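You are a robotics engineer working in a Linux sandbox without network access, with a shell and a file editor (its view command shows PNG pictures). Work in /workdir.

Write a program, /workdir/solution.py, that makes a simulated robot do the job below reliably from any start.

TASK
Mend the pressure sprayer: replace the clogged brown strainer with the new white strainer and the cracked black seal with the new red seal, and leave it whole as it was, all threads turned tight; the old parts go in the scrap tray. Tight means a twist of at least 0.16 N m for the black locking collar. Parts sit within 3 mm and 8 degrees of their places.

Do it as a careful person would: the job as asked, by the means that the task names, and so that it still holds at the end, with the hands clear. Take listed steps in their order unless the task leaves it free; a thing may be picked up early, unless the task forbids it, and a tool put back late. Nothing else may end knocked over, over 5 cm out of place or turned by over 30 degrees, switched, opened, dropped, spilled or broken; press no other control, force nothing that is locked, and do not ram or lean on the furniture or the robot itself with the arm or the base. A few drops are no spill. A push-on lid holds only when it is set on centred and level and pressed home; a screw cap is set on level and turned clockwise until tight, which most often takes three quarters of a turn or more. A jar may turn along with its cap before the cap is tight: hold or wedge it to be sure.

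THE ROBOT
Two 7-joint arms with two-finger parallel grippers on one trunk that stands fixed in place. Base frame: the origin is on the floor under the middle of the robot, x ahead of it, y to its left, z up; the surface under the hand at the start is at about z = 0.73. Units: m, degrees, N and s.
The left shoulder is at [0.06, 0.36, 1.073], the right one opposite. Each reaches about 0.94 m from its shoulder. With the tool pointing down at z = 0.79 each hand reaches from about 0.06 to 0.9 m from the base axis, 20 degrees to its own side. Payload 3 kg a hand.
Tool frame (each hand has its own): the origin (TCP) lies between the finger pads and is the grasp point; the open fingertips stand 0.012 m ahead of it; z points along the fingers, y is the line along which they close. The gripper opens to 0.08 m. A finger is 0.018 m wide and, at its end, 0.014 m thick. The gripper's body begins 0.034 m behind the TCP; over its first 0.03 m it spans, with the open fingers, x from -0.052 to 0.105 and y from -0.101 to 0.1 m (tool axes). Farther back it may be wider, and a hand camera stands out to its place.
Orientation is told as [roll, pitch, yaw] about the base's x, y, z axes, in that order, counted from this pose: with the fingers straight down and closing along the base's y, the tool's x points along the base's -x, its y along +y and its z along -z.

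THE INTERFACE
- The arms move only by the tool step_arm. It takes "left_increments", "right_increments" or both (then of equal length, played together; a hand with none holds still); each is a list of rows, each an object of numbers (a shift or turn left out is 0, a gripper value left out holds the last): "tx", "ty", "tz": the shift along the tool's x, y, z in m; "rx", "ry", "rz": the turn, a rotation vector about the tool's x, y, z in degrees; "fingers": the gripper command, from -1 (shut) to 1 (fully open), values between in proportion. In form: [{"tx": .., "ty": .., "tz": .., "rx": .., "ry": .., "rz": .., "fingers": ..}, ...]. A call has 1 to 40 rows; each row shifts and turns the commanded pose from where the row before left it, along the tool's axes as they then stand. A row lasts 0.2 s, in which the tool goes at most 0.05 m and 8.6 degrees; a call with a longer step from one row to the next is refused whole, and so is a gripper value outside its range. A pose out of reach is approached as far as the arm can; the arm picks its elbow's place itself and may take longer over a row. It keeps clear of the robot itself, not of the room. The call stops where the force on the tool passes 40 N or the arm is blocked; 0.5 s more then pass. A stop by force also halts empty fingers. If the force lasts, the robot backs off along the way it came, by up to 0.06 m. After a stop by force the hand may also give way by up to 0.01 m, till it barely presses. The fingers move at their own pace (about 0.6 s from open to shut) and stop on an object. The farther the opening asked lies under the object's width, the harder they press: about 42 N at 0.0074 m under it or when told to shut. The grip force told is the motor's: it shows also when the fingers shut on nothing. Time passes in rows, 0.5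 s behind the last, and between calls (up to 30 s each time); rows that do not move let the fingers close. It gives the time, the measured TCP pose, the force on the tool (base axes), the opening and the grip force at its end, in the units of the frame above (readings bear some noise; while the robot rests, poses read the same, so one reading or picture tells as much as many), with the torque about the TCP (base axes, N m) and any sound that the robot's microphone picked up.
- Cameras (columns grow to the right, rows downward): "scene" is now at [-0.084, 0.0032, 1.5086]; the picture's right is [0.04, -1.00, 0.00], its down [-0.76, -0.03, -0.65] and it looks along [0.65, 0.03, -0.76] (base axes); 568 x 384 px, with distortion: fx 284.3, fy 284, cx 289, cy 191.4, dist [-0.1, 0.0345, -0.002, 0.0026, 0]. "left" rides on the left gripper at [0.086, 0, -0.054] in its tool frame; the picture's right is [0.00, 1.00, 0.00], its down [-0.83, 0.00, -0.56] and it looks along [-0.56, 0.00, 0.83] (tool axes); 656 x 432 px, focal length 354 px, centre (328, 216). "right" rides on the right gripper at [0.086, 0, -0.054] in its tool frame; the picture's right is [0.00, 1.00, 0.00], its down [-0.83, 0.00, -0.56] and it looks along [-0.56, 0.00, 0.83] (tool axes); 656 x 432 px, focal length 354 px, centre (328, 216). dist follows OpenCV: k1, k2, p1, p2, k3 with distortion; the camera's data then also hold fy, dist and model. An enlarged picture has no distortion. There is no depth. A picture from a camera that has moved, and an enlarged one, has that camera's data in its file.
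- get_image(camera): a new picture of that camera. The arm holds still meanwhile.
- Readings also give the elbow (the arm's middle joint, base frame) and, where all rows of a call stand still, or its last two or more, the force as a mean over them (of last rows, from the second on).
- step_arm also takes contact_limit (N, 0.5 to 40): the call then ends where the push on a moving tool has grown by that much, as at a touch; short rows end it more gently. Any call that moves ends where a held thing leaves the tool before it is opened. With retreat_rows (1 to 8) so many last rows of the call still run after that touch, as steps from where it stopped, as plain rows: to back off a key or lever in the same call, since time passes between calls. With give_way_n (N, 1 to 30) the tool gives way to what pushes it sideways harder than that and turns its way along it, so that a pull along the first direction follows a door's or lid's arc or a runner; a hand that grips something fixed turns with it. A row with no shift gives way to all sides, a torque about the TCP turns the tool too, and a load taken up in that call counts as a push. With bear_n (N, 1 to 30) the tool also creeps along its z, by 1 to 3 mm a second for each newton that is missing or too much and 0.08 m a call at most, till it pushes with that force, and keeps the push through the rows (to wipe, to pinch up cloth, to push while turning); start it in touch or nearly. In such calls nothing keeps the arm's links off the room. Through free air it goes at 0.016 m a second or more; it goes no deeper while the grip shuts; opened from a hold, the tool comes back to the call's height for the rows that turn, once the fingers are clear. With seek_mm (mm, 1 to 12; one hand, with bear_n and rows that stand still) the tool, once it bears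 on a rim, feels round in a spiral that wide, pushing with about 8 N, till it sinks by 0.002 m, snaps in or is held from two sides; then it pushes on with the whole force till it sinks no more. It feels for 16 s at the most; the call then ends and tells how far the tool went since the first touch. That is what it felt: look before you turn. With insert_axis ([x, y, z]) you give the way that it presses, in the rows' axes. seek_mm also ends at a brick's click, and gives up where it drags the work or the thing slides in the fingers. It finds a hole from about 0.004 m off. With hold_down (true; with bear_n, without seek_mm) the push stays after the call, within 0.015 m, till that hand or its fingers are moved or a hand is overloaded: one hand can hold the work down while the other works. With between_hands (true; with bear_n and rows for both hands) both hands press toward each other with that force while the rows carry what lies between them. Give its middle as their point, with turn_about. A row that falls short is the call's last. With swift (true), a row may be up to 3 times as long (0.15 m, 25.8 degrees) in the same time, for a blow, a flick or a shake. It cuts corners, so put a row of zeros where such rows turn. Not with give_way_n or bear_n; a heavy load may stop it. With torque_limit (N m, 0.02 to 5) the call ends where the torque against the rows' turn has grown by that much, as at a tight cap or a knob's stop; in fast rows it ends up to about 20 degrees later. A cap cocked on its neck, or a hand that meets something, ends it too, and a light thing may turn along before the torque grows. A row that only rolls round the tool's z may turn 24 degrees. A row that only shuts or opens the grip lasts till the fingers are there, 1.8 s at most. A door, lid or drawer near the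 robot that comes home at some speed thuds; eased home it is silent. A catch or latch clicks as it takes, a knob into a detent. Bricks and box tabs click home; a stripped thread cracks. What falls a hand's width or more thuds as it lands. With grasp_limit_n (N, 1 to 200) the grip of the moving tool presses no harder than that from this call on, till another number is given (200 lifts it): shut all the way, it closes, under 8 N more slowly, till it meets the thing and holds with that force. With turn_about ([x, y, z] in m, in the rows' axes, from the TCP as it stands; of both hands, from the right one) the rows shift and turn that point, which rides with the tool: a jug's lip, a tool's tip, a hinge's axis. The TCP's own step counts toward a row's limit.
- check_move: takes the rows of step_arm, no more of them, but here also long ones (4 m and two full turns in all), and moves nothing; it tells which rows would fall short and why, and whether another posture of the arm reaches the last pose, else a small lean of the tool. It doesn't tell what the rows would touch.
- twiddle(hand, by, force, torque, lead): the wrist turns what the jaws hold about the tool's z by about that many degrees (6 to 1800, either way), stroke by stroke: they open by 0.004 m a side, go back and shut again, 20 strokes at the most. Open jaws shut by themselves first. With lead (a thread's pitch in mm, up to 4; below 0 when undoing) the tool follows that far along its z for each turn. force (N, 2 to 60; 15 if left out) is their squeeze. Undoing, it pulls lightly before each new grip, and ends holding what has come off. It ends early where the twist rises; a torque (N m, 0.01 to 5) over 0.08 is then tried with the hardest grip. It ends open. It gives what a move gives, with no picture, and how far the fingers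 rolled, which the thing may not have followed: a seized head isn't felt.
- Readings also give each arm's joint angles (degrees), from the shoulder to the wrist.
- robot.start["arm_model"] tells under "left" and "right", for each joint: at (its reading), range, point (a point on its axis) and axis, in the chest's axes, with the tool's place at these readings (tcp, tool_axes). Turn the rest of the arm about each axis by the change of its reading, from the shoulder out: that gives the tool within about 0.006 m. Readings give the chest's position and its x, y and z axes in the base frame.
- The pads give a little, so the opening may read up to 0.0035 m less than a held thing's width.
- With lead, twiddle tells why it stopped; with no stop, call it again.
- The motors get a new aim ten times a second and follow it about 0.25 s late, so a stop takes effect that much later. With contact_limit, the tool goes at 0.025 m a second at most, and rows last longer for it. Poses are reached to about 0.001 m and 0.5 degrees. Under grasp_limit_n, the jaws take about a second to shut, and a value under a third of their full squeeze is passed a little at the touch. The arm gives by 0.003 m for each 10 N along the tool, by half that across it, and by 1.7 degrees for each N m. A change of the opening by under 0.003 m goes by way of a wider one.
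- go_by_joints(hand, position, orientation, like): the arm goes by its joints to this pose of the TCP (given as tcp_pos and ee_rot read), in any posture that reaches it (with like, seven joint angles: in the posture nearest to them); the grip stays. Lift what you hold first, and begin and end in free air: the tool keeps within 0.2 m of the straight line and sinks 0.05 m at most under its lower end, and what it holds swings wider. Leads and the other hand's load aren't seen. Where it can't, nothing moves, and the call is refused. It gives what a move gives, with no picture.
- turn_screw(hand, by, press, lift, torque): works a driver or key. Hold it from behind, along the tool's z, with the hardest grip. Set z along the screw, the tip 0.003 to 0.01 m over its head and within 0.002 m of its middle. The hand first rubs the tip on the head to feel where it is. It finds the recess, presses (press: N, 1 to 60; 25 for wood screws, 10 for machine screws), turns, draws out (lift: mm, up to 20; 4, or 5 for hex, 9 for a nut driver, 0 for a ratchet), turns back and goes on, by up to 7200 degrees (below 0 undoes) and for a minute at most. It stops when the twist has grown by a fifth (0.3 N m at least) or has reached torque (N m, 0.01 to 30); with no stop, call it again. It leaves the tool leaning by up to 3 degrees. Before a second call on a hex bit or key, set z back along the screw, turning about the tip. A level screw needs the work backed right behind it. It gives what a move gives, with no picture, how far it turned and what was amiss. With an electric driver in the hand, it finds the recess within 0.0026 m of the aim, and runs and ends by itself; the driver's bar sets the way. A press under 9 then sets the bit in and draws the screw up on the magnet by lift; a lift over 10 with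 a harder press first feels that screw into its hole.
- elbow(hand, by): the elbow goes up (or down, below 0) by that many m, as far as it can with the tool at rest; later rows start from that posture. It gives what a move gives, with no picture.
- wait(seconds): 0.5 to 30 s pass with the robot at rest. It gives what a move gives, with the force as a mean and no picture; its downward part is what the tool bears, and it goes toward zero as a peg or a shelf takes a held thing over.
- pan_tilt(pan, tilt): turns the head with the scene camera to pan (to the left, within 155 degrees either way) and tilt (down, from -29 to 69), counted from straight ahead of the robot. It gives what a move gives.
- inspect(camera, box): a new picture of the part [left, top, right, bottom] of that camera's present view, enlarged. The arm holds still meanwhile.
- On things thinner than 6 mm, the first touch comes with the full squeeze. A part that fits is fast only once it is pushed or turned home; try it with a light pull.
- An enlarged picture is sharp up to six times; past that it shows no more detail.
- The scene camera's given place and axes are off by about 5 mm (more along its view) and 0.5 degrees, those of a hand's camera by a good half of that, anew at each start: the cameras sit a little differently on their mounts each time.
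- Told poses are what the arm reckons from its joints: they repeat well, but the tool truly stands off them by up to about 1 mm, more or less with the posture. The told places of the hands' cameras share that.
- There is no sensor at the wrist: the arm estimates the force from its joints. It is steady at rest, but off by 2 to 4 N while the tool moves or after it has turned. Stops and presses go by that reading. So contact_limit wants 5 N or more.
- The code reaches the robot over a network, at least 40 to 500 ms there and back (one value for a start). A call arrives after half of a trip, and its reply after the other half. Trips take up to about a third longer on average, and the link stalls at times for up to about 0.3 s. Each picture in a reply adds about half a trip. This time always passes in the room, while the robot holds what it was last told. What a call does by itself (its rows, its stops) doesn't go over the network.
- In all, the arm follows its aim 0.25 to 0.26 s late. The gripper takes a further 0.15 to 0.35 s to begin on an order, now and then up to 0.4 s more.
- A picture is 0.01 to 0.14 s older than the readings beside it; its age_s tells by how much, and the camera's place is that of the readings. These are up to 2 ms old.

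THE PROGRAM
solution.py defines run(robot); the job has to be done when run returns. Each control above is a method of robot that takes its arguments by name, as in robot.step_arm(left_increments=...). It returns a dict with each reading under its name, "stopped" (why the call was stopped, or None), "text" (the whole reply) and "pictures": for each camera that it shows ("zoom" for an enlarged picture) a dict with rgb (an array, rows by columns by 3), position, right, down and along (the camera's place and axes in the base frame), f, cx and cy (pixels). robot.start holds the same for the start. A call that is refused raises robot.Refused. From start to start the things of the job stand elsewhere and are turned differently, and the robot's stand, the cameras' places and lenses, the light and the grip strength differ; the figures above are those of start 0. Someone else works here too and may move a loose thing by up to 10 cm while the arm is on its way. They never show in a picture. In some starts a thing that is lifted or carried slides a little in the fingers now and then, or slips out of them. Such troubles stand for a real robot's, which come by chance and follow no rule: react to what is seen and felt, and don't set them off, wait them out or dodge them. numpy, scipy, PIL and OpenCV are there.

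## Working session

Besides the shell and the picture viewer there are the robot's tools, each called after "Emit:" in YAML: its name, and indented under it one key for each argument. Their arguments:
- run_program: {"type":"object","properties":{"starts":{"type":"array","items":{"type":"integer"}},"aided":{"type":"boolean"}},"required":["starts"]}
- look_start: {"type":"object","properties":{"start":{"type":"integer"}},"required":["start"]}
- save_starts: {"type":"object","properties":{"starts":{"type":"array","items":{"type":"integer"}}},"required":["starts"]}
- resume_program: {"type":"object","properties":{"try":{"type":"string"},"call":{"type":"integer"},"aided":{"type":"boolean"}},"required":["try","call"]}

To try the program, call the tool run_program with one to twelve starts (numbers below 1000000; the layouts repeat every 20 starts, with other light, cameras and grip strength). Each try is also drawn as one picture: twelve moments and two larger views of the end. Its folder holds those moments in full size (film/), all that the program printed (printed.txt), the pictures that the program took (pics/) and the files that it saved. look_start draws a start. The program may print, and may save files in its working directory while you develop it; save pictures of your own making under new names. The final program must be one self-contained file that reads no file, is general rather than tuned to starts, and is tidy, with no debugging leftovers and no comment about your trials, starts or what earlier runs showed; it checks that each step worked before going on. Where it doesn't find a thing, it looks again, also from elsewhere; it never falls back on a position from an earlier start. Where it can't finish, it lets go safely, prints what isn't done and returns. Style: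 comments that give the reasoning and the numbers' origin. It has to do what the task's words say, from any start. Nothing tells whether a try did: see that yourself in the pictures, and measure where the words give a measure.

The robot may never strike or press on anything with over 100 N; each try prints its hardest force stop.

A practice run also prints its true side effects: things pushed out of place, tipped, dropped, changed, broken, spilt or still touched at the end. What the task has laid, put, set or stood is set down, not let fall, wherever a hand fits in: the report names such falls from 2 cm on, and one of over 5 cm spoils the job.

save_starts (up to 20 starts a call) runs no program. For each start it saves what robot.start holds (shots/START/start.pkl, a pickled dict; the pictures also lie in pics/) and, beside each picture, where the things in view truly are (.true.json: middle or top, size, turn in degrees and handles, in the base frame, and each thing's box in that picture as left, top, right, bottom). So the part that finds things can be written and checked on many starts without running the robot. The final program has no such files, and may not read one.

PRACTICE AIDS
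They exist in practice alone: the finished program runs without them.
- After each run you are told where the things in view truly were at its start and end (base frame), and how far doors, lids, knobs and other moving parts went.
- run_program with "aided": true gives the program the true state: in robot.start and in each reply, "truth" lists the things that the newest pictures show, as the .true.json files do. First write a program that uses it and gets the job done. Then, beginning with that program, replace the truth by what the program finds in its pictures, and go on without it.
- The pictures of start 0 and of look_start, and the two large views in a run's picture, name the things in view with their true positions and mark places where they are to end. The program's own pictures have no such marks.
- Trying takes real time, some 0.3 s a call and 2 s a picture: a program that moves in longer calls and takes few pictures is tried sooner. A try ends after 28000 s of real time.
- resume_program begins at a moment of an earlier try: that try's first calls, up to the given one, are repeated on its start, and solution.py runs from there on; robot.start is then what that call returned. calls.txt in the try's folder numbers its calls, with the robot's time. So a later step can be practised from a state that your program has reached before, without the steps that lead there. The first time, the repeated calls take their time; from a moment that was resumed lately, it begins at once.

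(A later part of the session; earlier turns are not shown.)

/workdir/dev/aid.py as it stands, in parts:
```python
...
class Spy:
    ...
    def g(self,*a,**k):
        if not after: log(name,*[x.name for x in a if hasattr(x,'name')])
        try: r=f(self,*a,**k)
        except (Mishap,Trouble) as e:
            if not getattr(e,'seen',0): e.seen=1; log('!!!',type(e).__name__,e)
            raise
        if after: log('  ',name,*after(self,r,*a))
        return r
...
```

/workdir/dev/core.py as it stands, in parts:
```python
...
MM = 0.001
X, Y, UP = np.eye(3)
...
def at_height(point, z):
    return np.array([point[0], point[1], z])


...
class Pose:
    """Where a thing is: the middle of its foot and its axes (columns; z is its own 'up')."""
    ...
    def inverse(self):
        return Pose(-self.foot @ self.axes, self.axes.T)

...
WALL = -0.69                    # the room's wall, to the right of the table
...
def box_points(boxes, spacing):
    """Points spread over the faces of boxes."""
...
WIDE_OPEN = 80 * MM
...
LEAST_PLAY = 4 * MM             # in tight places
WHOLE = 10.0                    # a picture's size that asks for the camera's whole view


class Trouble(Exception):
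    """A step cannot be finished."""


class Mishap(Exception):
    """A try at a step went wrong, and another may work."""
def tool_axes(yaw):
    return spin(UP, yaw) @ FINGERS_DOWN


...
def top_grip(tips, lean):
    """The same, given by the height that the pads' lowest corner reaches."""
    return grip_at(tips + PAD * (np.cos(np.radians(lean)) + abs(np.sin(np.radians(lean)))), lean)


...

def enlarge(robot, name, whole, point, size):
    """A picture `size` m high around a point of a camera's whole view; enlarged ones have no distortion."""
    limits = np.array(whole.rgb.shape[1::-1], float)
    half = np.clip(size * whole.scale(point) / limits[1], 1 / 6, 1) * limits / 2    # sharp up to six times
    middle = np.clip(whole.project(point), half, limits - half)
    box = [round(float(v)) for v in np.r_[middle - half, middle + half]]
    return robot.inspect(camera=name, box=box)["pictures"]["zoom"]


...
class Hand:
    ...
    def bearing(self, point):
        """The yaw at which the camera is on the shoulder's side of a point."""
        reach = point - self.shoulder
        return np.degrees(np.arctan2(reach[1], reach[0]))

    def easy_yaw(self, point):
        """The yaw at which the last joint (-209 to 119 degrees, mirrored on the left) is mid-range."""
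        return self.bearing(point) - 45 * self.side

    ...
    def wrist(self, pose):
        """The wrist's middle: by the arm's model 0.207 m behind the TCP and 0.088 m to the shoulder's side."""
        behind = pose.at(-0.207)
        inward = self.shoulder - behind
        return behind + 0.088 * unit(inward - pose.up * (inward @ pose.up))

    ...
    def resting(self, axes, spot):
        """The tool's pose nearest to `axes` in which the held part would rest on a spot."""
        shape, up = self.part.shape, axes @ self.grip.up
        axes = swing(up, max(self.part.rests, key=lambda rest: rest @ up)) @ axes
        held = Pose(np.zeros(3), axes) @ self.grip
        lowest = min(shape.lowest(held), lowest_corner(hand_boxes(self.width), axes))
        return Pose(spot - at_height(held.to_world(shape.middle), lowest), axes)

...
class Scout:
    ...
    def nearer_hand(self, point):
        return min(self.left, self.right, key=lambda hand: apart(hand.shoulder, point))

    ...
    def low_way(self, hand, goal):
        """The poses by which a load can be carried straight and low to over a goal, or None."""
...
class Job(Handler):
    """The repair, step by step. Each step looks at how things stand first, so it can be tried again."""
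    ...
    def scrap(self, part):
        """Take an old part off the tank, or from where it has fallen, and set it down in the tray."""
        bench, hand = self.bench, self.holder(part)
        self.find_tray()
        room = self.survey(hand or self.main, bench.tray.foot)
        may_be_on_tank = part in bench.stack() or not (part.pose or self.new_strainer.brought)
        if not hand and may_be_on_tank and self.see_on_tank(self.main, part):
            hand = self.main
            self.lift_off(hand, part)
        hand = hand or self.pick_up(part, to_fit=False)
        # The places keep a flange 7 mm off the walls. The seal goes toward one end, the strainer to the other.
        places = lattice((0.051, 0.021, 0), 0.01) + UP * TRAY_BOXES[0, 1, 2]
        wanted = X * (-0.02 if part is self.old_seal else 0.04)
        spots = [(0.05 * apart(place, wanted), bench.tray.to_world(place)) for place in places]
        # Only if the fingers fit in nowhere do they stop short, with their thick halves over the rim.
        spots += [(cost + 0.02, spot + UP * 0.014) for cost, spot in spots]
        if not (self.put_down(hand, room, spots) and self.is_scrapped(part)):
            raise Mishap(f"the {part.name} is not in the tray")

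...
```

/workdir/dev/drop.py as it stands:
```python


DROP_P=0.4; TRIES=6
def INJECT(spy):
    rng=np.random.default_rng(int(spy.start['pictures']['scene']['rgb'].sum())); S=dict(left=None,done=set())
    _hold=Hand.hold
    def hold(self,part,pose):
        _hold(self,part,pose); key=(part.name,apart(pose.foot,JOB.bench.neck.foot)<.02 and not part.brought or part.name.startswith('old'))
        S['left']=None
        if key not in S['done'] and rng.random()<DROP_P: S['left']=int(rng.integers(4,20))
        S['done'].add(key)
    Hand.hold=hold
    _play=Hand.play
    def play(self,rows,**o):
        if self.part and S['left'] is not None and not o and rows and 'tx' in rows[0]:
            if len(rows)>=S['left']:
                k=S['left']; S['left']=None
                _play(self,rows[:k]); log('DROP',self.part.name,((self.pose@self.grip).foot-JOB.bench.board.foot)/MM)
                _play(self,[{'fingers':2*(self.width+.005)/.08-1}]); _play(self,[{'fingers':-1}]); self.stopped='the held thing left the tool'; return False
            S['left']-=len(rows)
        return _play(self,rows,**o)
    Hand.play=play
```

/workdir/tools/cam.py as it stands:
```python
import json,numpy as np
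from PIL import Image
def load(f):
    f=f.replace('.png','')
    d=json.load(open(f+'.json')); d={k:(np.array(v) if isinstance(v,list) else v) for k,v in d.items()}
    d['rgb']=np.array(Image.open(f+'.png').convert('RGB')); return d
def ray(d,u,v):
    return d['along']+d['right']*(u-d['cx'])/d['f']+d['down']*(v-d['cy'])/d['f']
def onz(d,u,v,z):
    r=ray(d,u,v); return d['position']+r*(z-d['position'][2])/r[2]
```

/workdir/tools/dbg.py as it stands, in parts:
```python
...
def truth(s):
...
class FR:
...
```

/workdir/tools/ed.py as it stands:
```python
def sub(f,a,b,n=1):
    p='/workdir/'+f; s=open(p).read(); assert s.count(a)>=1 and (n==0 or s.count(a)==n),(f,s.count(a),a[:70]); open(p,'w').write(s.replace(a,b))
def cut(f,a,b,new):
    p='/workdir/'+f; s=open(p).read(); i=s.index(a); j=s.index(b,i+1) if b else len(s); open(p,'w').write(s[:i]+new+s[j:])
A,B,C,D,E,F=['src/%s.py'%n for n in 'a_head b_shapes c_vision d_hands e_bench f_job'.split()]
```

View /tmp/a.png

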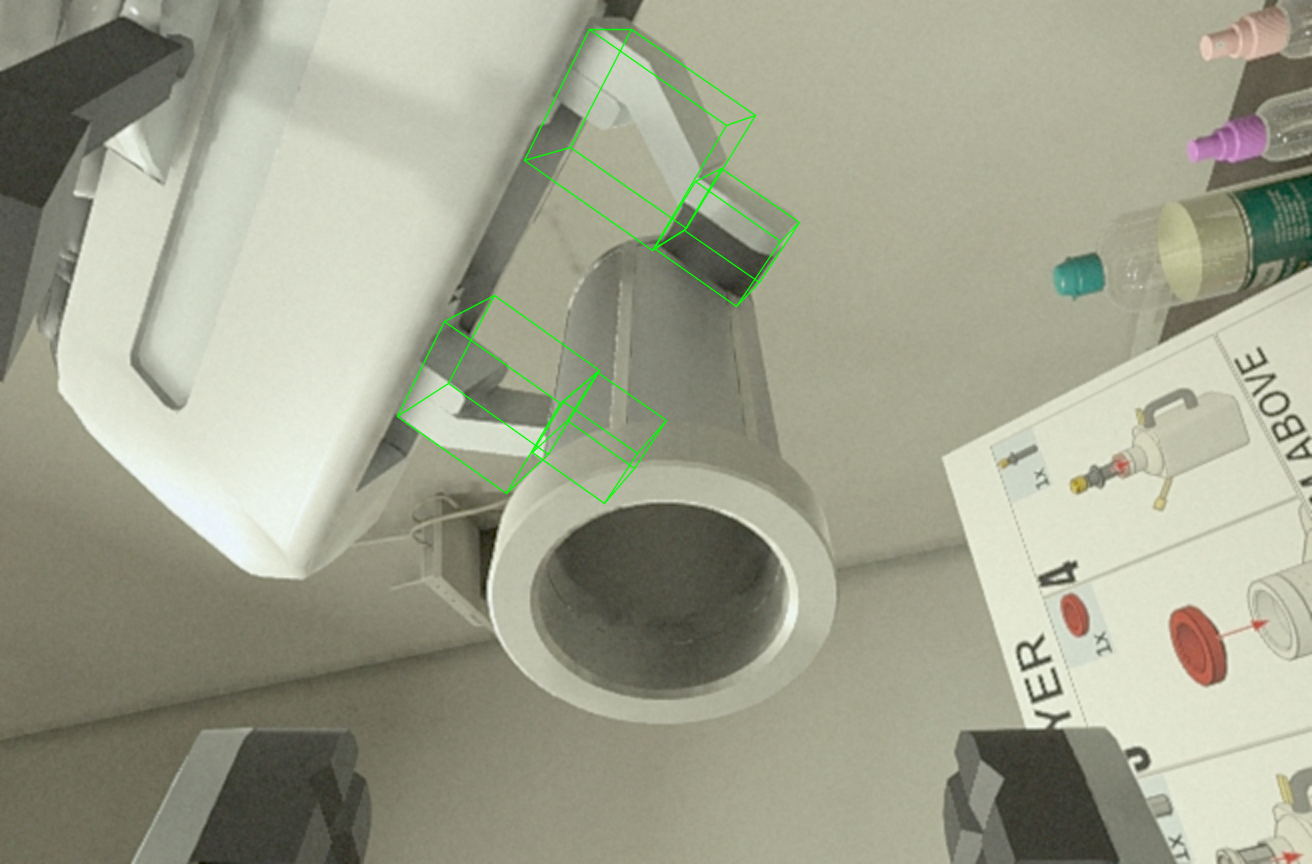

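```bash
cd /workdir && grep -n 'hand_boxes\|\[:4\]\|\[4:\]' src/*.py tools/*.py dev/aid.py dev/drop.py | cut -c1-170
```

```text
src/d_hands.py:53:def hand_boxes(width):
src/d_hands.py:65:    boxes = hand_boxes(width)
src/d_hands.py:66:    return np.vstack([box_points(boxes[:4], 7 * MM), box_points(boxes[4:], 15 * MM)])
src/d_hands.py:356:        lowest = min(shape.lowest(held), lowest_corner(hand_boxes(self.width), axes))
src/d_hands.py:363:        fingers = [(self.pose, low - MM, high + MM) for low, high in hand_boxes(self.width)[:4]]
src/f_job.py:38:        fingers, body = (lowest_corner(boxes, pose.axes) for boxes in np.split(hand_boxes(WIDE_OPEN), [4]))
src/f_job.py:311:        grips = [g for g in grips if box_distance(hand_boxes(2 * g[2][2] + 4 * MM), g[1].to_local(fine)) > 1.5 * MM]
src/f_job.py:327:                if on_pads.sum() >= 3 and box_distance(hand_boxes(width), pose.to_local(skin)) > 3 * MM:
src/f_job.py:339:                    and box_distance(hand_boxes(width), pose.to_local(skin - shift)) > MM
src/f_job.py:348:        boxes = np.vstack([hand_boxes(2 * part.rim)[:4], hand_boxes(opening(part.rim))])
src/f_job.py:437:        view.blinds += [(giver.pose, low, high) for low, high in hand_boxes(giver.width)]
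tools/mont.py:14:    mont(sys.argv[4:],sys.argv[1],int(sys.argv[2]),float(sys.argv[3]))
```

```bash
cd /workdir/tools && python3 - <<'EOF'
from ed import *
cut(D,'def hand_boxes(width):','def enlarge(','''def finger_boxes(width):
    """The fingers as boxes in the tool's axes."""
    finger = FINGER + Y * width / 2
    return np.vstack([finger, np.sort(finger * [1, -1, 1], axis=1)])


def hand_boxes(width):
    return np.vstack([finger_boxes(width), BODY])


@functools.lru_cache(maxsize=None)
def hand_points(width):
    return np.vstack([box_points(finger_boxes(width), 7 * MM), box_points(BODY, 15 * MM)])


''')
sub(D,'''WHOLE = 10.0                    # a picture's size that asks for the camera's whole view
''','''WHOLE = 10.0                    # a picture's size that asks for the camera's whole view

# Boxes in the tool's axes: a finger, which slants outward from its pad; then body, camera, its plug and wrist.
FINGER = np.array([[(-9.5, 0, -6), (9.5, 14, 12)], [(-11, 0, -15), (11, 21, -6)], [(-11, 0, -34), (11, 25, -15)]]) * MM
BODY = np.array([[(-23, -102, -60), (23, 102, -34)], [(-32, -102, -110), (32, 102, -60)],
                 [(23, -15, -100), (106, 15, -40)], [(-52, -22, -98), (-23, 22, -52)],
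                 [(-48, -48, -260), (48, 48, -110)]]) * MM
''')
sub(D,'hand_boxes(self.width)[:4]','finger_boxes(self.width)')
sub(F,'np.split(hand_boxes(WIDE_OPEN), [4])','(finger_boxes(WIDE_OPEN), BODY)')
sub(F,'hand_boxes(2 * part.rim)[:4]','finger_boxes(2 * part.rim)')
sub(F,'self.old_seal else 0.04)','self.old_seal else 0.05)')
EOF
cd /workdir; awk 'length>120' src/*.py; time ./py /tmp/p2.py; python3 - <<'EOF'
import sys; sys.path.insert(0,'/workdir/tools'); sys.path.insert(0,'/workdir/dev')
from dbg import *
for s in range(20):
    T=truth(s); print(s,[np.round(v['centre'][:2],3).tolist() for k,v in T.items() if 'collar' in k],end='; ')
EOF
```

```text
(0.405, 0.14) left rroroor rooooor rooooor rooooor
(0.405, 0.14) right rroooor rooooor rooooor rroooor
(0.505, 0.09) left rroroor rooooor rooooor rooooor
(0.505, 0.09) right rroooor rooooor rooooor rroooor
(0.605, 0.14) left rrrroor rooooor rooooor rooooor
(0.605, 0.14) right rroooor rooooor rooooor rooooor
(0.405, 0.04) left rroroor rooooor rooooor rooooor
(0.405, 0.04) right rrrXoor rooXoor rooooor rrrXror
0 [[0.555, 0.09]]; 1 [[0.455, 0.09]]; 2 [[0.455, 0.14]]; 3 [[0.505, 0.14]]; 4 [[0.505, 0.14]]; 5 [[0.455, 0.04]]; 6 [[0.605, 0.14]]; 7 [[0.555, 0.14]]; 8 [[0.505, 0.14]]; 9 [[0.505, 0.14]]; 10 [[0.455, 0.14]]; 11 [[0.405, 0.14]]; 12 [[0.505, 0.09]]; 13 [[0.605, 0.14]]; 14 [[0.405, 0.09]]; 15 [[0.605, 0.09]]; 16 [[0.405, 0.14]]; 17 [[0.405, 0.14]]; 18 [[0.405, 0.14]]; 19 [[0.505, 0.14]]; 
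real	1m34.346s
user	2m46.395s
sys	0m3.060s
```

```bash
cd /workdir && cat > /tmp/p3.py <<'EOF'
from dbg import *
for s in range(20):
    T=truth(s); N=np.array([v['centre'] for k,v in T.items() if 'collar' in k][0])
    J=Job(FR(s)); B=J.bench; B.board=Pose([*N[:2],.738]); J.right.arm.wall=J.left.arm.wall=N[1]+WALL
    o=[]
    for key,p in (('red seal',J.new_seal),('white strainer',J.new_strainer)):
        c=[v['centre'] for k,v in T.items() if key in k]
        if not c: continue
        c=np.array(c[0]); h=J.nearer_hand(c); g=top_grip(p.deep,0); h.part,h.grip=p,g.inverse()
        h.aim=Pose(c+UP*.09,tool_axes(h.easy_yaw(c))); goal=h.resting(tool_axes(h.bearing(N)),at_height(N,.95))
        w=J.low_way(h,goal); o.append((h.name[0],len(w) if w else None)); h.part=None
    print(s,o,end='; ')
EOF
./py /tmp/p3.py; ./mk
```

```text
0 [('r', 3), ('r', 2)]; 1 [('r', 3), ('l', 2)]; 2 [('r', 3), ('r', 2)]; 3 [('r', 3), ('r', 2)]; 4 [('r', 4), ('l', 2)]; 5 [('r', 3), ('r', 2)]; 6 [('r', 2), ('r', 2)]; 7 [('r', 4), ('r', 2)]; 8 [('r', 3), ('l', 2)]; 9 [('r', 4), ('l', 2)]; 10 [('r', 3), ('r', 2)]; 11 [('l', 2), ('l', 2)]; 12 [('l', 3), ('r', 2)]; 13 [('l', 3), ('l', 2)]; 14 [('r', 4), ('r', 2)]; 15 [('l', 3), ('r', 2)]; 16 [('r', 3), ('r', 2)]; 17 [('r', 3), ('r', 2)]; 18 [('r', 3), ('l', 2)]; 19 [('r', 3), ('l', 2)]; 2129 /workdir/solution.py
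```

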